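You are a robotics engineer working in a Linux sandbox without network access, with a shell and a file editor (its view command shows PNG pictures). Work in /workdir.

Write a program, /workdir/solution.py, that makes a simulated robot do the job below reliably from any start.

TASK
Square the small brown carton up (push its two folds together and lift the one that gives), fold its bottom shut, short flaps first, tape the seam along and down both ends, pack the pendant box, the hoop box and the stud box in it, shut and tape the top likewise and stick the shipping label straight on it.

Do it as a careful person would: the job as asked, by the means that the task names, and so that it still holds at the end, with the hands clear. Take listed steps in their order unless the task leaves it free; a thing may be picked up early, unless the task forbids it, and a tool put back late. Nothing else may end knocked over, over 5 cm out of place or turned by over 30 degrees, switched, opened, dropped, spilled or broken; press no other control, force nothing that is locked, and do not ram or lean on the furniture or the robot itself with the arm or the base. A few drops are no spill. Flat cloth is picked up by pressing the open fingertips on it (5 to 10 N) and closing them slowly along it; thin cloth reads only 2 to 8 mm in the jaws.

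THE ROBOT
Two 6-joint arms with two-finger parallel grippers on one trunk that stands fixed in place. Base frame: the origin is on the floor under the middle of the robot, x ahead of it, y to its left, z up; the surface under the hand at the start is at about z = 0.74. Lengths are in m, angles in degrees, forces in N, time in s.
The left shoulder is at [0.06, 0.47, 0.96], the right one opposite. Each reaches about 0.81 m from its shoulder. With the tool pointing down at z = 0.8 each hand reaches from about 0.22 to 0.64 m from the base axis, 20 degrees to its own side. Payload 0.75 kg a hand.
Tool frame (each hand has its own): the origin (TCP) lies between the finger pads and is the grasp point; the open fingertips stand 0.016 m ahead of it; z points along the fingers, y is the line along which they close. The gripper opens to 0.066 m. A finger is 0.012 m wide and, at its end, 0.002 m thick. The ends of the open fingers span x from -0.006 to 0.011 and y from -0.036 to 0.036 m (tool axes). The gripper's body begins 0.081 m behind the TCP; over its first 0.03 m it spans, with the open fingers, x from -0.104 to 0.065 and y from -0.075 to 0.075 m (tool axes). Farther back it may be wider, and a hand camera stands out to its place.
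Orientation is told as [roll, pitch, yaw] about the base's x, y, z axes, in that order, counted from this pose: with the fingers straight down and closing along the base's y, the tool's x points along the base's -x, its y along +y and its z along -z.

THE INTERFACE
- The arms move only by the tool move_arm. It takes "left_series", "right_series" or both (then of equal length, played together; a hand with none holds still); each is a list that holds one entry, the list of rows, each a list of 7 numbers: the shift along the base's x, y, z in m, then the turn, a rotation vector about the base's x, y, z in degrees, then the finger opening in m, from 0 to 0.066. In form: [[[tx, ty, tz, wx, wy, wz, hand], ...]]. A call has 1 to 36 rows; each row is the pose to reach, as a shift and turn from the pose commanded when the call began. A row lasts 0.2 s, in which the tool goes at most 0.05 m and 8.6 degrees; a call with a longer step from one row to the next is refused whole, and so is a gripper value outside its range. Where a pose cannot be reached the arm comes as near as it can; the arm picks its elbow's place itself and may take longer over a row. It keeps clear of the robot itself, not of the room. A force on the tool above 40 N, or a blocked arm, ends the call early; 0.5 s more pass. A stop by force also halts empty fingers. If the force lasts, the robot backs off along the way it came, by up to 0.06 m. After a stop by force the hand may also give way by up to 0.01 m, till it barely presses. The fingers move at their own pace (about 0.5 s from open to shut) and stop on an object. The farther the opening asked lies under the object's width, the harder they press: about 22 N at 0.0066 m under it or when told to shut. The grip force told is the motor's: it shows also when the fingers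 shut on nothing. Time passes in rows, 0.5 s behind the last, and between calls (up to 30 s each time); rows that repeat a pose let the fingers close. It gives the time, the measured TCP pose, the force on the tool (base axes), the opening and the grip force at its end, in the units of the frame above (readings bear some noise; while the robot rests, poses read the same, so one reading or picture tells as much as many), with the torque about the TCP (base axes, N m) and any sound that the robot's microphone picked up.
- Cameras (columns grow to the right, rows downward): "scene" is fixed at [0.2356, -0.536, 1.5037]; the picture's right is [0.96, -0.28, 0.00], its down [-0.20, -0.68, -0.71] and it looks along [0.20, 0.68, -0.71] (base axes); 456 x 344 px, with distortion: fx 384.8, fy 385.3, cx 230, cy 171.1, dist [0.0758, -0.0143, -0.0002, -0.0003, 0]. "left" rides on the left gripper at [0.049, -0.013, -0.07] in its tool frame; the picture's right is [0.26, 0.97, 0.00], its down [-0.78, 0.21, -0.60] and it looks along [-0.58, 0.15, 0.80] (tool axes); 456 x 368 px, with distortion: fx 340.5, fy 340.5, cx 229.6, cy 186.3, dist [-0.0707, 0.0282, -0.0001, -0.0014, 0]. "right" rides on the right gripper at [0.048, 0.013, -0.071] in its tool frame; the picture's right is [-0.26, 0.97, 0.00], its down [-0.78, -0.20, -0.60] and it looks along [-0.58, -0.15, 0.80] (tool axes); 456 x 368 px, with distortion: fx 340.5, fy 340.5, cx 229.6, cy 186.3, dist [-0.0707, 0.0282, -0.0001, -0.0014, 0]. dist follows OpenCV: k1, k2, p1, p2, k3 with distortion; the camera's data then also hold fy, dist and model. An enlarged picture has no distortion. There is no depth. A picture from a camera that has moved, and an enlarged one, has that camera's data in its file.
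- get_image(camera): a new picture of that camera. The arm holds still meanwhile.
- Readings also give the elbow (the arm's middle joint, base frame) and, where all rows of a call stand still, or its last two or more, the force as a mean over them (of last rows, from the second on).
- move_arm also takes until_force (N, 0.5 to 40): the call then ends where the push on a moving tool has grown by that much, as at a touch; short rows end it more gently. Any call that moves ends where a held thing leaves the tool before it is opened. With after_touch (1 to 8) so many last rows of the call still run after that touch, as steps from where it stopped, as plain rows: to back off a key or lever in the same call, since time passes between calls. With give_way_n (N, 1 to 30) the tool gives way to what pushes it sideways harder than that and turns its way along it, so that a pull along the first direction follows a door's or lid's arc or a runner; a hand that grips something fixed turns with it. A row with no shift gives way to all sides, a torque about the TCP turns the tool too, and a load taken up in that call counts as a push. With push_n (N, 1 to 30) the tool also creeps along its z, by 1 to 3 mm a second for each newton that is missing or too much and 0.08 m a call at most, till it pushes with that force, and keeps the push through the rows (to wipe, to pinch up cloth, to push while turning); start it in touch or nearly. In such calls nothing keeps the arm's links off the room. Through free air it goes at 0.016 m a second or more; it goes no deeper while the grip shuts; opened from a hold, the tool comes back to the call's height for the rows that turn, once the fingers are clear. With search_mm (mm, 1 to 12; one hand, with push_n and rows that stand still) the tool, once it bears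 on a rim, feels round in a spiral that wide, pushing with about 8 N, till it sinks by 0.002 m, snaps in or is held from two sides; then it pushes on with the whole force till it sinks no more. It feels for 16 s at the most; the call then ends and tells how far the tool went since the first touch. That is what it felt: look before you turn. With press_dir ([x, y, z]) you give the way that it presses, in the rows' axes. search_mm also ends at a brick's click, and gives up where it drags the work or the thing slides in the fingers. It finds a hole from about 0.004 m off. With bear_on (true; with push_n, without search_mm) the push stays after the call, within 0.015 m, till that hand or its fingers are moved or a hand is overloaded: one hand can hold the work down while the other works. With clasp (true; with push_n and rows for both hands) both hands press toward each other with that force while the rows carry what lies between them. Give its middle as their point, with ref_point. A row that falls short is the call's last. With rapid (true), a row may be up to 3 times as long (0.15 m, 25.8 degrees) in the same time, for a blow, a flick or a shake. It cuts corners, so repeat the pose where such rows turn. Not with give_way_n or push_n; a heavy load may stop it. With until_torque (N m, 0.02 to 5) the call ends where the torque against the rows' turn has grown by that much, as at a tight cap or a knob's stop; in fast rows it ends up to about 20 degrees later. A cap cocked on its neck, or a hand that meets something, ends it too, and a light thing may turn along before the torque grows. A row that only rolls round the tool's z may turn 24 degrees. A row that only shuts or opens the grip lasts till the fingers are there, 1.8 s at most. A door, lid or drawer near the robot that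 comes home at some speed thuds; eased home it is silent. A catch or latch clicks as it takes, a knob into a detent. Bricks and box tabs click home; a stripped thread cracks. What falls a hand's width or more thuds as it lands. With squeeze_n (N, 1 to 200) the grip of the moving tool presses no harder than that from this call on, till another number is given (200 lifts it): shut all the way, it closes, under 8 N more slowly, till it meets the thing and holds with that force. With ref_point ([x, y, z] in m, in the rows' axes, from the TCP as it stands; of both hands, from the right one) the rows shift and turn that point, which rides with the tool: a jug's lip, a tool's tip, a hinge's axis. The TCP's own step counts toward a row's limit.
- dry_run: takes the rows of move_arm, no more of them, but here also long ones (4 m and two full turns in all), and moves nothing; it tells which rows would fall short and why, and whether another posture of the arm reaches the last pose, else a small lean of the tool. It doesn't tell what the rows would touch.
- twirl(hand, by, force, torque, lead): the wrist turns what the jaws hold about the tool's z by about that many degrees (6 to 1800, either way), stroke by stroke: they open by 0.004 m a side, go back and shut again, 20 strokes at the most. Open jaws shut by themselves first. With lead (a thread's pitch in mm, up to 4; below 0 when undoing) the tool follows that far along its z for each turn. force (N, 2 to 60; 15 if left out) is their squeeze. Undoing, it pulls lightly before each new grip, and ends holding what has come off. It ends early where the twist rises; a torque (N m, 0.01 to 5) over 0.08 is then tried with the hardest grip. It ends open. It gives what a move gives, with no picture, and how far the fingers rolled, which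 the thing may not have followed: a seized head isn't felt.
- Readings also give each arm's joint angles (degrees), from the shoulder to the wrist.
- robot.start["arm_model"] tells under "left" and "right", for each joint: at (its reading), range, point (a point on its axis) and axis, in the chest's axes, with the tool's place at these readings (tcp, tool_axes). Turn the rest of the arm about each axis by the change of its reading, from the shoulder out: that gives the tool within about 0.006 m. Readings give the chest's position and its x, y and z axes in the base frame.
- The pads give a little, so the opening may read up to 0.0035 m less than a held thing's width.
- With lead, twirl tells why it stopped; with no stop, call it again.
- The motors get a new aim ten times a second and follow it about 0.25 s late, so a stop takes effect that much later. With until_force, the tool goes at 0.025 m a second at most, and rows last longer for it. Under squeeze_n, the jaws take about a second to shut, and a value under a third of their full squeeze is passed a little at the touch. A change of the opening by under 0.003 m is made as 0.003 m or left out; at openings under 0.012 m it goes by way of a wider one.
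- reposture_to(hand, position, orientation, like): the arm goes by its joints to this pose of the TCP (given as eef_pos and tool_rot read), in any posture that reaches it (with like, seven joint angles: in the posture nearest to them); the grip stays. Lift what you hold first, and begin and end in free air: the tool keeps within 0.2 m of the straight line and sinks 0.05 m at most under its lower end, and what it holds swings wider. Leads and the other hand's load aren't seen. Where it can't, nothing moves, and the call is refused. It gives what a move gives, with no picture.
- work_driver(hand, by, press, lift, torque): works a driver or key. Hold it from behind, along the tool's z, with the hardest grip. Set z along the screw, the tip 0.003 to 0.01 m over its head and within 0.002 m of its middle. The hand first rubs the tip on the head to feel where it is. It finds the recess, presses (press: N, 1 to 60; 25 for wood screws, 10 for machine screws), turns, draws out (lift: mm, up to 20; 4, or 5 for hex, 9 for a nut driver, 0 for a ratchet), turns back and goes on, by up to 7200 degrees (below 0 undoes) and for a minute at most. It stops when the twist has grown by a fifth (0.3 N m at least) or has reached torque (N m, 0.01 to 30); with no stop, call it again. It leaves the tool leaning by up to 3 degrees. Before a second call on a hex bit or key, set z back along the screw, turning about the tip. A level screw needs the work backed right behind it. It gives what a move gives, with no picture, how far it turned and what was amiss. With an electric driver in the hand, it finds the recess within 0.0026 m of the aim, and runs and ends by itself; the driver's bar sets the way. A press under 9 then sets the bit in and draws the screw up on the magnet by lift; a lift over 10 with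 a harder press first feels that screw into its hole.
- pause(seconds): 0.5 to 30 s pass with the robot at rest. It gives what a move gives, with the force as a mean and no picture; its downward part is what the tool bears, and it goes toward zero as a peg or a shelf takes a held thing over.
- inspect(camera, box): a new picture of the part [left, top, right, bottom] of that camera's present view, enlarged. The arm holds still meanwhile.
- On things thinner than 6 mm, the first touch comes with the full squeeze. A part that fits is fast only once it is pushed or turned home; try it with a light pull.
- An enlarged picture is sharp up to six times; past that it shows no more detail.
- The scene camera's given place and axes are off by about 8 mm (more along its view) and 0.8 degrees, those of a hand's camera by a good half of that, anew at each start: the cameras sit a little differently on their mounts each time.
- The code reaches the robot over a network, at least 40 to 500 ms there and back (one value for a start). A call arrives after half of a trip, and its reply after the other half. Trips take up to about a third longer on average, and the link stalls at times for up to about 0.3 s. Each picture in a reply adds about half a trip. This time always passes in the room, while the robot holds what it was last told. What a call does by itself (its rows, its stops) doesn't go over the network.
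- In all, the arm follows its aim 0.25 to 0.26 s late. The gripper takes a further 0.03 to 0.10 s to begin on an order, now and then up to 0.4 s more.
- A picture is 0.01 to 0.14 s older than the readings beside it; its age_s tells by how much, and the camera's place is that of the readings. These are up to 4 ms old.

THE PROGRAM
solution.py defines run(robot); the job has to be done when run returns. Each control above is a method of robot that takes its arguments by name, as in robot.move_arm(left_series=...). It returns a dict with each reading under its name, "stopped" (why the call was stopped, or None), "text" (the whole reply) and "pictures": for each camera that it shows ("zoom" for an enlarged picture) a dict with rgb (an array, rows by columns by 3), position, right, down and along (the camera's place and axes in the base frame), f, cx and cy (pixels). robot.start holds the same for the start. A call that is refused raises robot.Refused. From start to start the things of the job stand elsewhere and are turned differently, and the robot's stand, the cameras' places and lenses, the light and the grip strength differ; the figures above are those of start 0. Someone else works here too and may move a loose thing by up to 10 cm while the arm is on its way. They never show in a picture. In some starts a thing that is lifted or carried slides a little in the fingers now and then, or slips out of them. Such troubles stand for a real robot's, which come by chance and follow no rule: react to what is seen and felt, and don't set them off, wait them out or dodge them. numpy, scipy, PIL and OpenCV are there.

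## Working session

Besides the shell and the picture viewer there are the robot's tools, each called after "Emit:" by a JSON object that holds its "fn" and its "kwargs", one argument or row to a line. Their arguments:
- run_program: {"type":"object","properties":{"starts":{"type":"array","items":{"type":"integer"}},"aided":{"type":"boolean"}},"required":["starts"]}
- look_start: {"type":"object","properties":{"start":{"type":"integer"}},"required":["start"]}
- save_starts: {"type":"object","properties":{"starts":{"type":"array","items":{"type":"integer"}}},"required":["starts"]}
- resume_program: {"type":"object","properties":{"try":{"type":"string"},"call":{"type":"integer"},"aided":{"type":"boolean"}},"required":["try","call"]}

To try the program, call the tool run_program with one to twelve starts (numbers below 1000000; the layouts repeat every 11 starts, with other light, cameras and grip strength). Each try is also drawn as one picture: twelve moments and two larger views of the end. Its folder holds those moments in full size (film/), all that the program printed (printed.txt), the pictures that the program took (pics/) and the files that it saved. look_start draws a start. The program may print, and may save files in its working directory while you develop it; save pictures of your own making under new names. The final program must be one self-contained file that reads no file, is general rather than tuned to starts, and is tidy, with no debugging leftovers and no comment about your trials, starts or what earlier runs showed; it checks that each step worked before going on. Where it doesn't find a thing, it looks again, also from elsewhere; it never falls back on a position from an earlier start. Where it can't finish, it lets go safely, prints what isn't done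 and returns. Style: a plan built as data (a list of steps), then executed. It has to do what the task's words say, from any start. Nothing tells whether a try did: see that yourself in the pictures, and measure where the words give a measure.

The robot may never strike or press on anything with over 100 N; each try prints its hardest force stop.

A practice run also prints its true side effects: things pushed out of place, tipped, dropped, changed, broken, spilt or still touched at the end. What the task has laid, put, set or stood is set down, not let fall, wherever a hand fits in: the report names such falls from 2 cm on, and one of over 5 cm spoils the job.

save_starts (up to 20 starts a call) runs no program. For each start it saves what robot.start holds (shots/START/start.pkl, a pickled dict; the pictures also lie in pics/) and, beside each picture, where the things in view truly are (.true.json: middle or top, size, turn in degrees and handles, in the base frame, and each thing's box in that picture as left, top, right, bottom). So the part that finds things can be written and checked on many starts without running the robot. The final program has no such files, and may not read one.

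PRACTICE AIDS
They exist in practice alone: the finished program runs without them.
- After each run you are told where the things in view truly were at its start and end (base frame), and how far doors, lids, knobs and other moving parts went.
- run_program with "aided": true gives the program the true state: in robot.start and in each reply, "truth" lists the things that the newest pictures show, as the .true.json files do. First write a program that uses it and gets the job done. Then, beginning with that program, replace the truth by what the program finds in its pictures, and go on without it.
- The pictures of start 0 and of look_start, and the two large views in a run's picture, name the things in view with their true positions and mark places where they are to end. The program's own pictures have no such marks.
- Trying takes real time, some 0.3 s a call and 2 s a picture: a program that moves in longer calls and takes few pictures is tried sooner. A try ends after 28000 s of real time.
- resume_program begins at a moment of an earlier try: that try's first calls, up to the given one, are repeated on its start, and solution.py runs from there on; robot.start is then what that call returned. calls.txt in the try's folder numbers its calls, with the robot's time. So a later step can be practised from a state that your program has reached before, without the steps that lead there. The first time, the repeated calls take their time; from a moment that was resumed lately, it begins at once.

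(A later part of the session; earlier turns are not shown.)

```bash
cd /workdir; cat src/g_erect.py src/g_fold.py src/h_move.py
```

```text
# ---------------------------------------------------------------- squaring the carton up

SPOT = 0.03 * X     # where the flat carton is pressed to slide it


class Erecting(Bench):
    @property
    def squared(self):
        return self.blank.values[3] > 72

    def slide_route(self, start, goal):
        """Places (x, y and yaw) by way of which the flat carton slides past the other things. It only turns while it slides."""
        outline = np.array([(x, y, 0) for x in np.linspace(-0.104, 0.254, 10) for y in np.linspace(-0.122, 0.122, 7)]) - SPOT
        blocks = [block for name, block in self.bot.blocks.items() if name not in ('table', 'stand', 'carton')]

        def score(corners):
            path, legs = np.linspace(corners[:-1], corners[1:], 6)[1:].reshape(-1, 3), np.diff(corners, axis=0)
            points = np.array([at_height(place, TABLE) + outline @ spin(place[2]).T for place in path])
            room = np.min([block.distance(points) for block in blocks], (0, 2))
            amiss = np.r_[0.012 - room, self.edge + 0.06 - points[..., 0].mean(1), 0.275 - path[:, 0],
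                          norm(path[:, :2] - self.left.shoulder[:2]) - 0.58, 0.22 * np.radians(abs(legs[:, 2])) - norm(legs[:, :2])]
            return -amiss.clip(0).sum() - norm(legs * [1, 1, 0.002]).sum() / 20

        chance, best = np.random.default_rng(0), np.linspace(start, goal, 5)
        result = score(best)
        for _ in range(1200):
            trial = best.copy()
            trial[chance.integers(1, 4)] += chance.normal(0, 1, 3) * [0.03, 0.03, 8] * chance.choice([0.2, 1, 2])
            result, best = max((result, best), (score(trial), trial), key=lambda pair: pair[0])
        return best[1:]

    def slide_blank(self):
        """Draws the flat carton to where both hands reach its folds."""
        blank = self.blank
        place = np.array([min(np.clip(self.edge + 0.115, 0.31, 0.35), self.label.tip[0] - 0.135), 0.01, -90])
        for slack in (1, 1, 1, 1.3, 1.6, 2):
            start = np.r_[(blank.centre + blank.axes @ SPOT)[:2], place[2] + wrap(blank.values[2] - place[2])]
            if self.squared or np.all(abs(start - place) < slack * np.array([0.012, 0.02, 5])):
                return
            self.drag(blank, [self.left], SPOT, TABLE + 0.01, self.slide_route(start, place) - start)
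            self.peer(self.left, blank.centre + 0.05 * blank.axes[:, 0])
            self.find(blank)
        raise Failed('the flat carton does not slide into place')

    def touch_table(self, hand, tip, axes):
        poses = [by_tip(at_height(tip, TABLE + z), axes, 0) for z in (0.08, 0.03, 0.014)]
        self.bot.travel(hand, poses, ['table', 'carton'])
        self.bot.fly(hand, poses[1])
        self.bot.go(hand, poses[2], step=0.008)
        if not self.bot.touch(hand, -UP, 0.036):
            raise Failed(f'the {hand.side} hand does not feel the table')

    def feel(self, hand, direction, height):
        """Steps along at one height till the hand is held back."""
        for _ in range(14):
            self.bot.shift(hand, 0.005 * direction + 0.7 * (height - hand.pos[2]) * UP)
            if -hand.lag @ direction > 0.005:
                return
        raise Failed('the folds of the carton are not where they were seen')

    def lift_fold(self):
        """Pushes the folds together and lifts the right one, which gives."""
        bot, left, right, blank = self.bot, self.left, self.right, self.blank
        yaw, u = blank.values[2], blank.axes[:, 0]
        if self.squared:
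            return
        self.touch_table(left, blank.centre - 0.12 * u, tilt(yaw, 19, 180))
        if blank.values[3] > 14:
            return
        self.touch_table(right, blank.centre + 0.27 * u, tilt(yaw + 180, 15))
        height = right.pos[2] + 0.005
        bot.go(right, (at_height(right.p, height),))
        self.feel(right, -u, height)
        hinge = right.pos + TIP * right.R[:, 2] - 0.015 * u - arc(2, u, 2 * HALF_WIDE)

        def at(rise):
            ease = np.clip((rise - 35) / 30, 0, 1) * (0.009 * u - 0.003 * UP)
            return by_tip(hinge + arc(rise, u, 2 * HALF_WIDE) + ease, tilt(yaw + 180, 15 + rise / 4))

        bot.go(right, *map(at, (10, 20, 30, 40, 50, 60, 70, 77)), step=0.01)
        bot.go(right, *map(at, range(70, 29, -10)), step=0.02)
        bot.fly(right, (right.p + 0.07 * u + 0.02 * UP,))
        blank.values = np.r_[blank.values[:2] - 0.015 * u[:2], yaw, 30]
        self.find(blank, ())
        if blank.values[3] < 14:
            raise Failed('the fold of the carton has not risen')

    def overbend(self):
        """Takes the raised fold between the spread fingers and bends it well past square, since it springs back."""
        bot, left, right, blank = self.bot, self.left, self.right, self.blank
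        yaw, u = blank.values[2], blank.axes[:, 0]

        def at(rise, up=0.0, lean=20.0):
            axes = tilt(yaw + 180, lean, 90)
            front = axes[:, 1] * -np.sign(axes[:, 1] @ u)
            return by_tip(hinge + arc(rise, u, 2 * HALF_WIDE) + up * UP - OPEN / 2 * front, axes, OPEN)

        if self.squared:
            return
        hinge, first = blank.hinge - 0.03 * u + 0.006 * UP, max(18, blank.values[3] - 16)
        start = at(first)
        above = start[0] + 0.03 * u + 0.07 * UP, *start[1:]
        if norm(right.p - above[0]) > 0.15:
            bot.travel(right, [above, start, at(90), at(143)], ['carton', 'table'])
        bot.fly(right, above, (start[0] + 0.04 * UP,))
        bot.go(right, start, step=0.012)
        self.feel(right, -u, start[0][2])
        hinge = hinge + right.p - start[0]
        bot.go(right, *[at(max(rise, first), 0.002) for rise in range(26, 51, 8)], step=0.01)
        heel = left.p + left.R @ [-0.006, 0, TIP]
        bot.go(left, *[by_tip(heel + 0.006 * axes[:, 0], axes) for axes in (tilt(yaw, lean, 180) for lean in (25, 31, 37))], swing=3)
        bot.go(right, at(60, 0.001), at(70, 0, 18), at(80, -0.001, 15), at(87, -0.003, 12), at(90, -0.006, 12), step=0.01)
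        bot.shift(left, 0.012 * UP - 0.02 * u, step=0.01)
        bot.fly(left, (left.p - 0.1 * u + 0.04 * UP,), (left.p - 0.15 * u + 0.15 * UP,))
        bot.go(right, *[at(rise, np.interp(rise, [100, 120], [-0.007, 0]), np.interp(rise, [90, 110, 143], [12, 10, 22]))
                        for rise in (100, 110, 120, 130, 137, 143)], step=0.01)
        bot.go(right, *[at(rise, 0.004, 16) for rise in range(132, 91, -10)], step=0.01)
        bot.fly(right, (right.p + 0.04 * u + 0.06 * UP,), (right.p + 0.2 * u + 0.08 * UP,))
        blank.values = np.r_[blank.values[:3], 86]
        self.note(blank)
        self.find(blank)
        if not self.squared:
            raise Failed('the carton has sprung back')

    def see_blank(self):
        self.park()
        self.find(self.blank)


# ---------------------------------------------------------------- folding the flaps

# Level fingers bear on a short flap's edge and take it along, then draw back onto its face:
# the tips' way inward and up from the hinge, and the hand's lean.
SHORT_FOLD = [(-0.02, 0.11, 88), (0.015, 0.1, 88), (0.015, 0.078, 88), (0.036, 0.072, 88), (0.054, 0.064, 88), (0.07, 0.051, 88),
              (0.081, 0.036, 86), (0.087, 0.021, 84), (0.08, 0.011, 80), (0.066, 0.002, 72), (0.05, -0.002, 60)]
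# A long flap is stiff at first: how far it is folded, and the force on its edge.
LONG_FOLD = [(0, 7), (15, 8), (30, 5), (45, 3), (54, 3), (66, 2), (80, 2), (92, 2), (92, 2)]
# How the flaps rest when they are let go after each part of the folding.
FOLD_STATES = [(0, 0, 0, 0), (54, 54, 2, 0), (85, 85, 30, 0), (88, 88, 52, 0), (88, 88, 52, 34)]


def flank(point, course, lean, opening, back=0.0):
    """The pose that lays the fingers' lower side on a point, so far back from their tips."""
    axes = tilt(course, lean, 180)
    return by_tip(point + (0.006 + 0.123 * back) * axes[:, 0] + back * axes[:, 2], axes, opening)


class Folding(Bench):
    def on_carton(self, u, n, z):
        """A point given along, across and above the middle of the carton's rim."""
        return self.carton.centre + self.carton.axes @ [u, n, z]

    def watch(self, *folds):
        """Looks how the carton has shifted under the hands, which stay where they are.
        The folds are told as they should be, followed by two bounds where they are to be read."""
        carton, views = self.carton, self.glance(self.carton)
        carton.values = np.r_[carton.values[:4], [np.ravel(fold)[0] for fold in folds]]
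        carton.update(views, far=False)
        for k, fold in enumerate(folds):
            if np.ndim(fold):
                carton.read_fold(views, k, *fold[1:], 12)
        self.note(carton)

    def see_folds(self):
        """Looks, with the hands out of the way, how far the folding has got."""
        self.park()
        views = self.overview(self.carton)
        self.carton.recognise(views, FOLD_STATES)
        if not self.carton.update(views):
            self.seek(self.carton)
        self.note(self.carton)

    @property
    def short_flaps_caught(self):
        return self.carton.folds[:2].min() > 75 and self.carton.folds[2] > 22

    @property
    def folded(self):
        return self.short_flaps_caught and self.carton.folds[3] > 18

    def at_short_flap(self, hand, inward, up, lean):
        course = self.carton.values[2] + 90 - 90 * hand.sign
        return flank(self.on_carton(hand.sign * (inward - HALF_LONG - CARD / 2), 0, up), course, lean, 0.04)

    def fold_short_flaps(self):
        """Presses both short flaps down at once, so that their pushes cancel."""
        def go():
            paths = {hand: [self.at_short_flap(hand, *stop) for stop in SHORT_FOLD] for hand in self.hands}
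            for hand, path in paths.items():
                self.bot.travel(hand, path, ['carton', 'label'])
            return paths

        if self.short_flaps_caught:
            return
        paths = self.line_up(self.carton, go)
        self.bot.play({hand: path[:2] for hand, path in paths.items()}, free=True, step=0.012)
        for part in (slice(2, 8), slice(8, None)):
            self.bot.play({hand: path[part] for hand, path in paths.items()}, step=0.006, swing=3)
            self.bot.settle({hand: path[part][-1][0] for hand, path in paths.items()})

    def hold_short_flaps(self):
        """The left hand takes over both short flaps from above, which frees the right one."""
        bot, left, right = self.bot, self.left, self.right

        def holding(fold, up=0.0, across=0.048):
            n = self.carton.axes[:, 1]
            return by_tip(self.on_carton(0.067 * (sin(fold) - 1), across, 0.067 * cos(fold) + up + 0.002), frame(0.2 * n - UP, -n), OPEN)

        if self.short_flaps_caught:
            return
        bot.go(left, self.at_short_flap(left, 0.045, 0.025, 66), self.at_short_flap(left, 0.03, 0.05, 70), step=0.012)
        bot.fly(left, self.at_short_flap(left, 0, 0.11, 70))
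        self.watch(50, 90, *self.carton.folds[2:])
        path = [holding(50, 0.06, 0.03), holding(50, 0.012), *map(holding, (50, 60, 75, 95))]
        bot.travel(left, path, ['carton'])
        bot.fly(left, path[1])
        bot.settle({left: left.p})
        bot.go(left, *path[2:], step=0.005)
        bot.go(right, self.at_short_flap(right, 0.04, 0.02, 66), self.at_short_flap(right, 0, 0.05, 70), step=0.012)
        bot.fly(right, self.at_short_flap(right, -0.05, 0.09, 75))
        self.watch((93, 45, 100), (93, 45, 100), *self.carton.folds[2:])
        if self.carton.folds[:2].min() < 68:
            raise Failed('a short flap has got away from the fingers')

    def at_near_flap(self, fold, force=0.0, up=0.0, back=0.0):
        """The right finger's flank on the edge of the near long flap."""
        edge = self.on_carton(0.04, FLAP * sin(fold) - HALF_WIDE - CARD / 2 - back, CARD + FLAP * cos(fold) + up)
        pose = flank(edge, self.carton.values[2] + 120, min(self.lean, np.interp(fold, [50, 92], [88, 64])), 0, 0.018)
        return self.right.pressing(pose, force * (0.25 * self.carton.axes[:, 1] - UP), edge)

    def fold_near_flap(self):
        """Presses the near long flap over the short ones, so that the left hand can leave them."""
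        bot, left, right, near = self.bot, self.left, self.right, self.at_near_flap
        held, start = not self.short_flaps_caught, max(self.carton.folds[2], 0)

        def route(_, lean, push=0):
            self.lean = lean
            return [near(start, 0, 0.03, 0.04), near(start, 0, 0.015, 0.004), near(start, 0, 0, 0.004),
                    *[near(max(fold, start), min(force, push)) for fold, force in LONG_FOLD]]

        if self.folded:
            return
        bot.travel(right, route(*self.choose(route, [(right, lean) for lean in range(88, 67, -3)], ['carton']) or (right, 66)), ['carton'])
        path = route(right, self.lean, 10 if held else 2)
        bot.fly(right, path[1])
        bot.go(right, *path[2:8], step=0.007)
        self.watch(92, 92, (52, 0, 75), self.carton.folds[3])
        if self.carton.folds[2] < 30:
            raise Failed('the near long flap is stuck')
        if held:
            bot.fly(left, (left.p + 0.105 * UP - 0.02 * self.carton.axes[:, 1],))
        bot.track(right, route(right, self.lean, 2)[8:], step=0.008, swing=3)
        self.watch(90, 90, 90, 0)

    def fold_far_flap(self):
        """Draws the far long flap in. Let go, the long flaps spring half way up but keep the short ones down."""
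        bot, left, right, near = self.bot, self.left, self.right, self.at_near_flap

        def far(fold, off=0.007, up=0.0):
            n, radius = self.carton.axes[:, 1], np.interp(fold, [0, 40], [0.06, 0.055])
            tip = self.on_carton(-0.045, HALF_WIDE + CARD / 2, CARD + up) + arc(90 - fold, -n, radius) + arc(180 - fold, -n, off)
            return by_tip(tip, frame(0.55 * n - UP, -n), OPEN)

        if self.folded:
            return
        bot.travel(left, [far(0, 0.04, 0.04), far(0, 0.04), far(40), far(78)], ['carton'], 0.002)
        bot.fly(left, far(0, 0.04))
        bot.track(left, [far(0, 0.025), far(20, 0.012), far(40), far(60, 0.005), far(78, 0.003)], 0.008, step=0.008)
        bot.go(left, far(70), far(50), far(35), far(35, 0.01, 0.05), step=0.015)
        bot.go(right, near(70), near(50), near(35), near(35, 0, 0.02), step=0.015)
        bot.fly(right, near(35, 0, 0.05, 0.06))
        self.see_folds()
        if not self.folded:
            raise Failed('the flaps have sprung open again')


# ---------------------------------------------------------------- carrying the carton

LIFT = 0.018    # the carton is carried this far over the table
SQUEEZE = 9     # and clasped with this force


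def rolled(place, angle):
    """A stop for the carton on the table, rolled from its side onto its top flaps (90) or its bottom (-90):
    its middle, its axes (along, bottom to top, across) and the hands' lean toward its top."""
    height = (LONG_RIM + (FLAP if angle > 0 else CARD / 2)) * abs(sin(angle)) + (HALF_WIDE + CARD) * cos(angle)
    return at_height(place, TABLE + height), spin(place[2]) @ turn(-angle * X), np.interp(angle, [-90, 0], [-11, 15])


def carried(stops):
    """From the first of the stops to the last, by way of all of them lifted."""
    return [stops[0], *[(middle + LIFT * UP, *rest) for middle, *rest in stops], stops[-1]]


class Carrying(Folding):
    def at_end(self, hand, stop, gap=HALF_LONG + CARD, offset=0.0, up=0.0, opening=OPEN):
        middle, axes, lean = stop
        tip = middle + axes @ [-hand.sign * gap, 0.014, offset] + up * UP
        return by_tip(tip, axes @ frame([hand.sign * cos(lean), sin(lean), 0], -Y), opening)

    def clasp(self, thing, route, offset=0.0, opening=0.012):
        """Clasps the carton by its ends between the fingertips of both hands, and takes it along a route.
        With the left hand spread and the right one nearly shut, all fingertips bear."""
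        def pose(hand, stop, gap, up=0.0, force=0.0):
            at = self.at_end(hand, stop, gap, offset, up, OPEN if hand is self.left else opening)
            return hand.pressing(at, force * hand.sign * stop[1][:, 0], at[0])

        def both(stops, gap, up=0.0, force=0.0, **options):
            self.bot.play({hand: [pose(hand, stop, gap, up, force) for stop in stops] for hand in self.hands}, **options)

        def go():
            stops = route()
            for hand in self.hands:
                self.bot.travel(hand, [pose(hand, stops[0], wall + 0.06, 0.04), *[pose(hand, stop, wall) for stop in stops]],
                                [thing.name, 'label', 'tape gun'], 0.002)
            return stops

        wall = HALF_LONG + CARD
        first, *stops = self.line_up(thing, go)
        both([first], wall + 0.04, free=True)
        both([first], wall + 0.022, free=True, step=0.01)
        both([first], wall, step=0.008)
        both([first], wall, force=SQUEEZE, step=0.008)
        both(stops[:-1], wall, force=SQUEEZE, step=0.015, swing=5)
        both(stops[-1:], wall, force=SQUEEZE, step=0.004)
        both(stops[-1:], wall, step=0.008)
        both(stops[-1:], wall + 0.02, step=0.008, free=True)
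        both(stops[-1:], wall + 0.05, 0.03, step=0.012, free=True)

    def work_place(self):
        """Where both hands reach all flaps and the gun can pass: x, y and yaw."""
        return np.array([max(0.4, self.edge + 0.125), 0.122, -102])

    def stand_up(self):
        """Stands the open carton on its top flaps, with its bottom up."""
        blank, place = self.blank, self.work_place()

        def route():
            middle = blank.centre + CARD * UP + arc(blank.values[3], blank.axes[:, 0], HALF_WIDE)
            start = np.array([max(middle[0], 0.335), place[1], -90])
            return carried([(middle, blank.axes, 15), *[rolled(start + (place - start) * angle / 90, angle) for angle in range(0, 91, 10)]])

        self.clasp(blank, route, 0.022)
        self.carton.values = np.r_[place, 90, 0, 0, 0, 0]
        self.find(self.carton)

    def turn_over(self):
        """Turns the carton onto its taped bottom. Its open flaps swing away from the robot, short of the label."""
        carton, (near, far) = self.carton, np.minimum(self.label.tip[0] - np.array([0.155, 0.11]), 0.37)

        def place(angle):
            return np.array([np.interp(angle, [-70, -20], [far, near]), 0.09, -94])

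        self.clasp(carton, lambda: carried([rolled(carton.values, 90), *[rolled(place(angle), angle) for angle in range(90, -91, -10)]]))
        carton.legs, carton.values = False, np.r_[place(-90), 90, 0, 0, 0, 0]
        self.find(carton)

    def shove(self, place):
        """Carries the carton elsewhere while it stands on its flaps, and slides it there once it stands on its bottom."""
        carton = self.carton

        def route():
            stops = [rolled(values, 90 if carton.legs else -90) for values in (carton.values, place)]
            return carried(stops) if carton.legs else [*stops, stops[-1]]

        self.clasp(carton, route, opening=0.012 if carton.legs else OPEN)
        carton.values = np.r_[place, carton.values[3:]]
        self.find(carton)

    def keep_at(self, place, leeway):
        for slack in (1, 1, 1.5, 2):
            if np.all(abs(self.carton.values[:3] - place) < slack * np.array(leeway)):
                return
            self.shove(place)
        raise Failed('the carton does not get into place')

    def place_for_folding(self):
        self.see_folds()
        self.keep_at(self.work_place(), [0.02, 0.018, 6])

    def place_for_taping(self):
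        self.keep_at(self.work_place(), [0.02, 0.014, 6])

    def place_for_packing(self):
        self.keep_at(np.array([np.clip(self.label.tip[0] - 0.11, self.edge + 0.07, 0.37), -0.02, -90]), [0.02, 0.02, 7])
```

```bash
cd /workdir; cat src/i_tape.py src/j_pack.py src/k_label.py
```

```text
# ---------------------------------------------------------------- taping

PINCH = HANDLE + [0.01, 0, -0.013]      # where the fingertips hold the gun
NOSE = np.array([0.12, -0.06, -0.027])  # the corner on which it pivots as it is lifted
HANG = 50                               # it turns in the fingers till its handle rests on the gripper, at this lean
GUN_GRIPS = list(itertools.product((12, 6, 18), (0, 6, -6, 12, -12)))     # the hand's lean and swing
GRIP_STIFFNESS = 0.14                   # N m for each degree that the gun bends in the fingers
RADIUS = 0.0125                         # of the roller
DRIFT = 0.008                           # it moves so far toward the robot as the soft arm presses it on
WALL = HALF_LONG + CARD + RADIUS
GUN_BALLS = np.array([(0, 0, 0, .06), (.06, -.04, 0, .032), (.105, -.057, -.014, .019), (.105, -.057, .014, .019),
                      *[(x, -.027, 0, .018) for x in (-.08, -.11, -.14, -.172)]])


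class Taping(Folding):
    tape_runs = False       # from the carton to the gun
    gun_home = None         # where the gun lay at first, and how it was taken up there

    def gun_route(self, values, lean, swing):
        """From above the handle, to the grip, and up with the gun."""
        flat, axes = spin(values[2] + swing), tilt(values[2] + swing, lean, 180)
        nose = at_height(values, GUN_LEVEL) + spin(values[2]) @ PINCH + flat @ (NOSE - PINCH)
        arch = [by_tip(nose + flat @ pitch(rise) @ (PINCH - NOSE), axes) for rise in np.linspace(0, HANG - lean, 4)]
        return [(arch[0][0] + 0.06 * UP, axes, 0.05), *arch, (arch[-1][0] + 0.03 * UP, axes)]

    def holds_gun(self):
        return 0.015 < self.left.width < 0.03

    def take_gun(self):
        bot, left = self.bot, self.left
        self.park(self.right)
        _, poses = self.approach(self.gun, lambda _, *grip: self.gun_route(self.gun.values, *grip),
                                 [(left, *grip) for grip in GUN_GRIPS], ['table'])
        bot.fly(left, (poses[1][0] + 0.03 * UP,), step=0.015)
        bot.settle({left: left.p})
        bot.go(left, poses[1], step=0.008)
        bot.grip(left, 0, squeeze_n=12)
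        bot.go(left, *poses[2:], step=0.012)
        bot.grip(left, 0, squeeze_n=200)
        self.gun_home = self.gun_home or (self.gun.values, poses, left.q)
        left.taken = self.gun_home[1:]
        if not self.holds_gun():
            raise Failed('the tape gun is not in the hand')
        del bot.blocks['tape gun']
        self.hold_gun(PINCH - TIP * tilt(0, HANG, 180)[:, 2], tilt(0, HANG, 180))

    def hold_gun(self, place, axes):
        """Notes the pose of the tool in the axes of the gun."""
        self.gun_grip, self.left.load = (place, axes), np.c_[(GUN_BALLS[:, :3] - place) @ axes, GUN_BALLS[:, 3]]

    def held_gun(self):
        """The hub and the axes of the gun in the hand."""
        axes = self.left.rot @ self.gun_grip[1].T
        return self.left.pos - axes @ self.gun_grip[0], axes

    def sight_gun(self, view, spread):
        """Sees how the gun sits in the fingers. The spread is that of its shift and turn about the grip."""
        left, (hub, axes) = self.left, self.held_gun()

        def pose(values):
            turned = axes @ turn(values[3:])
            return hub + axes @ (PINCH + values[:3]) - turned @ PINCH, turned

        def shape(values):
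            return placed(GUN, *pose(values))

        guesses = np.vstack([np.zeros(6), *[1.4 * sense * np.diag(spread)[[0, 2, 4]] for sense in (1, -1)]])
        fits = [fit([view], shape, fit([view], shape, guess, spread), spread) for guess in guesses]
        hub, axes = pose(max(fits, key=lambda values: agreement([view], shape(values)) - norm(values / spread) / 100))
        self.hold_gun((left.pos - hub) @ axes, axes.T @ left.rot)

    def roller(self):
        """Where the roller is: along the seam, across it and above the top."""
        hub, axes = self.held_gun()
        return (hub + axes @ ROLLER - self.on_carton(0, 0, 1.5 * CARD)) @ self.carton.axes

    def at_roller(self, u, z, lean, inward=0.0, down=0.0):
        """The pose that has the roller so far along the seam and above the top, the handle leaning ahead (more, where the arm
        would else be stretched), and the roller pushing toward the left and down with those forces."""
        along = self.carton.axes[:, 0]
        roller, force = self.on_carton(u, self.aside, z + 1.5 * CARD), -inward * along - down * UP
        for more in range(0, 21, 2):
            axes = frame(-self.carton.axes[:, 1], sin(lean + more) * along - cos(lean + more) * UP)
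            axes = axes @ spin(np.cross(axes @ (ROLLER - PINCH), force) @ axes[:, 2] / GRIP_STIFFNESS)
            pose = self.left.pressing((roller + axes @ (self.gun_grip[0] - ROLLER), axes @ self.gun_grip[1]), force, roller)
            if any(q[2] > 36 for q in self.left.postures(*pose)):
                break
        return pose

    @property
    def tab(self):
        """How far the tape goes down the ends: on the top seam, till it meets that of the bottom."""
        return 0.052 if self.carton.legs else 0.044

    def raise_gun(self):
        """Brings the gun upright to the carton's right end."""
        self.aside = 0
        self.bot.travel(self.left, [self.at_roller(0.14, 0, 10), self.at_roller(0.135, -self.tab, 8)], ['carton'])
        self.sight_gun(self.eyes.look(self.left), [0.008, 0.002, 0.002, 3, 5, 4])
        self.sight_gun(self.eyes.zoom(self.held_gun()[0], 0.16), [0.003, 0.002, 0.005, 2, 2, 1])
        self.bot.fly(self.left, self.at_roller(0.15, 0.04, 10), step=0.015)

    def press_top(self, u, stops):
        """The right finger comes down on the top through stops (across, up and lean) and bears on it beside the seam."""
        bot, right = self.bot, self.right

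        def route(hand, swing):
            return [flank(self.on_carton(u, n, z), self.carton.values[2] + 90 + swing, lean, 0) for n, z, lean in (*stops, (0.018, 0.006, 66))]

        poses = route(*self.choose(route, [(right, swing) for swing in range(10, 41, 5)], ['carton']) or (right, 40))
        bot.travel(right, poses, ['carton'])
        bot.fly(right, poses[1], step=0.015)
        bot.settle({right: right.p})
        bot.go(right, *poses[2:-1], right.pressing(poses[-1], -15 * UP, self.on_carton(u, 0.018, 0.006)), step=0.008, swing=3)
        self.watch(90, 90, (90, 25, 90), (90, 25, 90))
        return poses

    def hold_top(self):
        """A finger lies across both long flaps and holds them shut and the carton in its place."""
        for reach in (0, 0.006, 0.01):
            self.find(self.carton, ())
            poses = self.press_top(-0.01, [(0.03, 0.09, 66), (0.053 + reach, 0.074, 63), (0.053 + reach, 0.06, 63),
                                       (0.034 + reach, 0.04, 68), (0.024, 0.02, 70), (0.02, 0.012, 68)])
            if self.carton.folds[2:].min() > 60:
                return
            self.bot.go(self.right, *poses[-2::-1], step=0.012, swing=3)
            self.carton.values[6:] = 50, 35
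        raise Failed('the long flaps do not stay under the finger')

    def let_top_go(self):
        right, axes = self.right, self.right.rot
        self.bot.go(right, (right.pos + 0.012 * UP, axes),
                    (right.pos + 0.06 * UP - 0.06 * self.carton.axes[:, 1], tilt(heading(axes[:, 2]), 56, 180)), step=0.012, swing=3)

    def roll(self, *stops):
        try:
            self.bot.go(self.left, *[self.at_roller(*stop) for stop in stops], step=0.007, swing=2.5)
        except Failed as trouble:
            print(f'roll: {trouble}')
        if not self.holds_gun():
            self.tape_runs = False
            raise Failed('the tape gun has slipped out of the hand')

    def steer(self, across=0.002, gain=0.7):
        """Aims the next moves back at the seam."""
        self.aside = np.clip(self.aside - gain * (self.roller()[1] - across), -0.025, 0.025)

    def tape_wall(self, end, lean, start, stop, force):
        """Rolls over an end wall in line with the seam, and again harder unless the tape is heard to come off its roll."""
        for more, across in ((0, 0.002), (1.5, 0.007), (1.5, -0.004), (3, 0.002)):
            for _ in range(3):
                self.roll((end * 0.13, start, lean))
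                self.bot.heard = ''
                self.roll((end * WALL, start, lean, end * 3))
                if self.bot.heard or abs(self.roller()[1] - across) < 0.004:
                    break
                self.steer(across, 1)
            self.roll((end * WALL, start, lean, end * (force + more)))
            self.roll((end * WALL, stop, lean, end * (force + more)))
            if 'rip' in self.bot.heard:
                return force + more
            self.roll((end * 0.135, stop, lean))
        raise Failed('the tape does not stick to the wall')

    def start_tape(self):
        """Sticks the tape's end on the right wall and rolls up over the edge."""
        self.bot.fly(self.left, self.at_roller(0.15, 0, 10), self.at_roller(0.135, -self.tab, 8), step=0.01)
        self.steer()
        self.tape_wall(1, 8, -self.tab, -0.006, 6.3)
        self.tape_runs = True
        self.roll((0.112, 0.012, 9, 2), (0.1, 0.022, 10))
        for u, z in ((0.088, 0.022), (0.083, 0.02)):
            self.steer(DRIFT, 0.8)
            self.roll((u, z, 12))
        self.roll((0.083, RADIUS, 12, 0, 10))
        self.roll((0.075, RADIUS, 14, 0, 10))

    def run_tape(self):
        """Rolls along the seam, and the right hand takes hold again behind the gun."""
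        self.let_top_go()
        for u, lean in ((0.04, 18), (-0.01, 24), (-0.07, 38)):
            self.steer(gain=0.5)
            self.roll((u, RADIUS, lean, 0, 10))
        self.press_top(0.025, [(0, 0.06, 66), (0.018, 0.025, 66)])

    def end_tape(self):
        """Rolls over the left edge and down the wall, and tilts the blade into the tape."""
        self.steer()
        self.roll((-0.078, RADIUS, 50, 0, 7), (-0.09, RADIUS, 58, 0, 5), (-0.11, 0.003, 61), (-0.122, -0.003, 63))
        self.steer()
        force = self.tape_wall(-1, 63, -0.008, 0.011 - self.tab, 7.5)
        for lean in (50, 38, 30, 24):
            if not self.bot.heard.endswith('snap'):
                self.roll((-WALL, 0.011 - self.tab, lean, -force))
        if not self.bot.heard.endswith('snap'):
            raise Failed('the tape is not cut')
        self.tape_runs = False
        self.bot.fly(self.left, self.at_roller(-0.15, -0.03, 42), self.at_roller(-0.19, 0.03, 42), step=0.012)
        self.let_top_go()
        self.park(self.right)

    def lay_gun(self):
        """Lays the gun down where it was, nose first."""
        if not self.left.taken:
            self.take_gun()
        self.put_back(self.left)
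        self.park()
        self.find(self.gun)
        if np.any(abs(self.gun.values - self.gun_home[0]) > [0.03, 0.03, 20]):
            raise Failed('the tape gun does not lie where it was')


# ---------------------------------------------------------------- packing

FLOOR = 2 * CARD        # of the carton, over the table
PACK_LEAN = 22          # the hand leans so, since its body would else land on the far flap


class Packing(Boxes, Folding):
    def in_carton(self, u, z, bank=0.0, opening=None):
        """The pose inside the carton, with the hand banked so that its body keeps to the middle."""
        n = self.carton.axes[:, 1]
        return at_height(self.on_carton(u, 0.028, 0), z), turn(-bank * n) @ tilt(heading(n), PACK_LEAN), opening

    def push_box(self, side):
        """Pushes the box beside the fingers against an end wall, by opening them."""
        bot, right, low = self.bot, self.right, LID + FLOOR + 0.003
        bot.fly(right, self.in_carton(0.018 * side, low + 0.034, 3 * side), step=0.008)
        bot.fly(right, self.in_carton(-0.02 * side, low + 0.034, -5 * side, 0.008), step=0.01)
        bot.settle({right: right.p})
        bot.go(right, self.in_carton(-0.022 * side, low, -5 * side), step=0.006)
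        bot.go(right, self.in_carton(0, low, 0, OPEN), step=0.002)
        bot.track(right, [self.in_carton(0.01 * side, low, side)] * 2, 0.005, step=0.003)
        bot.go(right, self.in_carton(0, low, 0, 0.05), step=0.005)

    def pack(self, name, side):
        """Sets a box into the carton: at its right end (1), its left end (-1) or between them (0)."""
        bot, right, box, high = self.bot, self.right, self.boxes[name], self.carton.level + FLAP + 0.062

        def route(hand, way):
            axes, grip = tilt(box.values[2] + way, PACK_LEAN), at_height(box.centre, LID) + 0.008 * toward(box.values[2] + way)
            beside, facing, _ = self.in_carton(0.2, LID + 0.02)
            return [(grip + 0.08 * UP + 0.03 * axes[:, 0], axes, OPEN), (grip, axes), (at_height(grip, LID + 0.06), axes),
                    (at_height(beside, LID + 0.06), facing), (at_height(beside, high),), self.in_carton(0.026 * side, high, 6 * side),
                    self.in_carton(0.026 * side, LID + FLOOR, 6 * side)]

        if name not in bot.blocks:
            return
        self.park(self.left)
        self.find(self.carton, [right])
        _, poses = self.approach(box, route, [(right, 0), (right, 180)], [*self.boxes, 'carton'], free=[right])
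        self.take_box(right, poses[1])
        low = right.pos[2] + FLOOR + 0.002
        if not self.holds_box(right):
            bot.grip(right, OPEN)
            raise Failed(f'the {name} is not in the hand')
        bot.fly(right, poses[2])
        right.taken = poses[:3], right.q
        bot.fly(right, *poses[3:6])
        for z in (high - 0.045, high - 0.075):
            bot.fly(right, self.in_carton(0.026 * side, z, 6 * side), step=0.012)
        bot.track(right, [self.in_carton(0.026 * side, z, 6 * side) for z in (low + 0.06, low + 0.042, low + 0.015, low)], 0.006, step=0.008)
        if not self.holds_box(right) or right.pos[2] > low + 0.012:
            raise Failed(f'the {name} does not get down into the carton')
        bot.grip(right, OPEN if side else 0.062)
        right.taken = None
        del bot.blocks[name]
        if side:
            self.push_box(side)
        bot.fly(right, self.in_carton(0, low + 0.04), step=0.008)
        bot.fly(right, self.in_carton(0, high), step=0.02)


# ---------------------------------------------------------------- the label

BITE = 0.012            # how far the fingers take the label's free end
LABEL_ASIDE = 0.038     # of its middle from the seam, so that it lies on one flap
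PEEL = [(0.008, 0.008), (0, 0.02), (-0.01, 0.04), (-0.03, 0.07)]    # the fingertips' way: inward and up


class Labelling(Carrying):
    def peel_route(self, hand, roll, swing, _):
        along, axes = self.label.axes[:, 0], tilt(self.label.values[2] + swing, 62, roll)
        return [by_tip(self.label.tip + (BITE + inward) * along + up * UP, axes, None if up or inward else 0.024)
                for inward, up in ((-0.06, 0.04), (-0.035, 0), (0, 0), *PEEL)]

    def over_label(self, hand, flap, u, up):
        """A point over the label's place, so far from its middle toward the hand that brings it."""
        return self.on_carton(-hand.sign * u, flap * LABEL_ASIDE, 1.5 * CARD + up)

    def lay_route(self, hand, roll, swing, flap, skew=0.0):
        """The label hangs from the fingers: its far end lands first, and the rest is laid down about it."""
        back = -hand.sign * toward(self.carton.values[2] - skew)
        return [by_tip(self.over_label(hand, flap, -LABEL[0] / 2, up) + arc(rise, back, LABEL[0] - BITE), tilt(heading(-back) + swing, lean, roll))
                for up, rise, lean in ((0.04, 35, 62), (0.01, 35, 62), (0, 35, 62), (0, 26, 63), (0, 18, 65), (0, 10, 67), (0, 3, 68))]

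    def press_pose(self, hand, flap, u, up):
        """The pose of the other hand."""
        return by_tip(self.over_label(hand, flap, u, up), tilt(heading(-hand.sign * self.carton.axes[:, 0]), 35, 180), 0.03)

    def label_way(self):
        """The hand, its roll and the flap with which the label can be brought to the carton as it stands."""
        def works(hand, roll, swing, flap):
            other, way = self.hands[hand is self.left], (hand, roll, swing, flap)
            routes = ((hand, self.peel_route(*way), ['label']), (hand, self.lay_route(*way), ['carton']),
                      (other, [self.press_pose(hand, flap, u, up) for u, up in ((-0.03, 0.06), (-0.03, 0), (0.035, 0))], ['carton']))
            return all(self.bot.posture_for(*route, 0.012) is not None for route in routes)

        self.note(self.carton)
        ways = [(hand, roll, swing, flap) for swing in (0, 12, -12) for hand in (self.right, self.left) for roll in (90, -90) for flap in (-1, 1)]
        return next((way for way in ways if works(*way)), None)

    def place_for_label(self):
        """Moves the carton, if it stands where the hand must be to take the label."""
        carton, values = self.carton, self.carton.values
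        if self.label_way():
            return
        places = [np.array([x, y, -90]) for x in np.arange(max(self.edge + 0.08, 0.31), 0.43, 0.03) for y in np.arange(-0.15, 0.25, 0.03)]
        for place in sorted(places, key=lambda place: norm(place[:2] - values[:2])):
            free = self.bot.blocks['label'].distance(at_height(place, TABLE) + [[0.08, y, 0] for y in (-0.1, 0, 0.1)]).min() > 0.04
            carton.values = np.r_[place, values[3:]]
            if free and self.label_way() and all(self.bot.posture_for(hand, [self.at_end(hand, rolled(place, -90), gap) for gap in (0.16, 0.1)],
                                                                      ['carton']) is not None for hand in self.hands):
                carton.values = values
                self.note(carton)
                return self.shove(place)
        raise Failed('the label and the carton cannot both be reached')

    def take_label(self):
        """Pinches the label's free end and peels it off its feeder."""
        bot, self.way = self.bot, self.label_way()
        self.park()
        bot.grip(self.way[0], 0.024)
        hand, poses = self.approach(self.label, self.peel_route, [self.way])
        bot.fly(hand, poses[1], step=0.012)
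        bot.settle({hand: hand.p})
        bot.track(hand, [(poses[1][0] / 2 + poses[2][0] / 2,), poses[2]], 0.006, step=0.006)
        bot.grip(hand, 0)
        bot.go(hand, *poses[3:], step=0.005)

    def label_skew(self, length):
        """Sees how far from straight the label lies on the carton, over that length. None if it does not show."""
        hand, _, _, flap = self.way
        laid = LaidLabel(np.r_[self.over_label(hand, flap, 0, 0)[:2], self.carton.values[2] + 90 - 90 * hand.sign], length)
        view = self.eyes.zoom(laid.centre, laid.radius)
        if view and laid.update([view], far=False):
            return wrap(laid.values[2] - self.carton.values[2], 180)

    def lay_label(self):
        """Lays the label on a flap, and again if it is not straight."""
        bot, hand, total = self.bot, self.way[0], 0
        hand.load = np.array([[0, 0, 0.05, 0.03], [0, 0, 0.08, 0.03]])
        _, poses = self.approach(self.carton, self.lay_route, [self.way], free=[self.hands[hand is self.left]])
        hand.load = NOTHING
        for last in (False, False, True):
            bot.fly(hand, poses[1], step=0.01)
            bot.track(hand, poses[1:], 0.006, step=0.005)
            skew = self.label_skew(0.06)
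            if last or skew is None or abs(skew) < 2.5:
                return
            bot.go(hand, *poses[-2:0:-1], step=0.006)
            total += skew
            poses = self.lay_route(*self.way, total)

    def stick_label(self):
        """The other hand presses the label on, which also frees it from the fingers."""
        bot, (hand, _, _, flap) = self.bot, self.way
        other = self.hands[hand is self.left]

        def press(u):
            bot.go(other, self.press_pose(hand, flap, u, 0.015), step=0.012)
            bot.go(other, other.pressing(self.press_pose(hand, flap, u, 0), -12 * UP, self.over_label(hand, flap, u, 0)), step=0.005)

        def lift():
            bot.go(other, (other.pos + 0.015 * UP, other.rot), step=0.008)

        bot.travel(other, [self.press_pose(hand, flap, u, up) for u, up in ((-0.03, 0.06), (-0.03, 0), (0.035, 0))], ['carton'])
        bot.fly(other, self.press_pose(hand, flap, -0.03, 0.02))
        press(-0.03)
        lift()
        press(0.003)
        bot.grip(hand, 0.012)
        back = -hand.sign * self.carton.axes[:, 0]
        bot.shift(hand, 0.05 * back, step=0.004)
        bot.fly(hand, (hand.p + 0.04 * back + 0.04 * UP,))
        for u in (0.02, 0.036, -0.015, -0.038):
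            lift()
            press(u)
        lift()
        bot.fly(other, (other.p + 0.05 * UP,))
        self.park()
        self.find(self.carton)
        skew = self.label_skew(LABEL[0])
        if skew is None or abs(skew) > 6:
            raise Failed('the label does not lie straight on the carton')
```

```bash
cd /workdir; python3 dev/dig.py 109 | cut -c1-220 | head -90; ls runs | tail -8
```

```text
-- 109_start66
  tape wall n[3] z-49 wall n[-8, -6, -5] z-51 top [2, 0, 0, -2, 1]
  tape wall n[2] z-46 wall n[-1, -12, -14] z-46 top [3, 1, 1, -2, -2]
  | pend [67 26 24] y8 t0 a0 | hoop [-72 22 24] y0 t0 a0 | stud [-2 18 22] y0 t4 a0 label [-3 -38 0] yaw -1.8 0 [.835,
  finds 26:f51ca[-1,-81,0] 29:f57ca[-7,-2,-1] 34:f62ca[1,9,0] 36:f63ca[25,-3,0]
-- 109_start69
  tape wall n[13] z-42 wall n[-5, -5] z-49 top [0, 0, 0, 2, 2]
  tape wall n[8] z-45 wall n[0, -5, 0] z-46 top [5, 3, 0, 2, 2]
  | pend [70 -1 24] y-15 t0 a60 | hoop [-69 21 24] y-0 t0 a0 | stud [3 19 24] y-0 t0 a0 label [-1 -38 0] yaw 1.3 0 [.835, 
  finds 4:f22ca[-2,-25,-1] 5:f23ca[-2,-23,0] 21:f44pe[5,15,1]
-- 109_start71
  tape wall n[9, 17, -4] z-49 wall n[-3, -1, 1] z-44 top [6, 3, 4, 8, 5]
  tape wall n[11] z-45 wall n[2, -1] z-48 top [11, 8, 8, 8, 9]
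  | pend [68 1 24] y-6 t0 a0 | hoop [-73 22 24] y1 t0 a0 | stud [0 22 22] y1 t4 a0 label [0 -37 0] yaw 3.2 0 [.835, .
  finds 21:f39pe[2,15,1] 26:f44ca[-4,-205,0] 32:f53ta? 32:f55ta? 32:f57ta? 32:f59ta? 32:f63ta? 32:f65ta?
-- 109_start72
  tape wall n[10] z-47 wall n[-5, -2, -2] z-49 top [3, 2, 2, 4, 8]
  tape wall n[7] z-44 wall n[-2, -7] z-43 top [2, 1, -1, -1, 7]
  | pend [66 4 24] y-12 t0 a0 | hoop [-70 21 24] y1 t0 a0 | stud [3 23 22] y1 t4 a0 label [-4 -39 0] yaw 3.1 0 [.835, 
  finds 0:f8st[8,-5,0] 0:f13ho? 21:f39pe[7,10,0] 25:f43st[8,-7,0] 41:f67la?
-- 109_start75
  tape wall n[-1] z-48 wall n[-6, -6, -7] z-46 top [3, 2, 0, -1, -1]
  | pend [72 21 24] y2 t0 a28 | hoop [-78 22 24] y3 t0 a0
  finds 0:f12st? 4:f27ca[-1,-8,1] 25:f56ca[0,-203,-2] 25:f57st[296,653,-21] 25:f58ca[0,-203,-3]
-- 109_start76
  tape wall n[8] z-48 wall n[-9, -7, -9] z-49 top [3, 5, 3, 0, 0]
  tape wall n[9] z-42 wall n[-4, -7, -6] z-47 top [0, -3, -2, -4, -2]
  | pend [70 25 24] y3 t0 a0 | hoop [-64 -1 25] y13 t0 a0 | stud [0 17 24] y-0 t0 a0 label [2 -37 0] yaw -.0 0 [.835, .
  finds 2:f15ca? 2:f16ca? 2:f17ca? 2:f18ca? 2:f21ca? 2:f22ca? 2:f23ca? 2:f24ca? 2:f27ca? 2:f28ca? 2:f29ca? 2:f30ca? 23:f64ho[4,18,0] 26:f67ca[-2,-202,0]
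108_start63
108_start65
109_start66
109_start69
109_start71
109_start72
109_start75
109_start76
```

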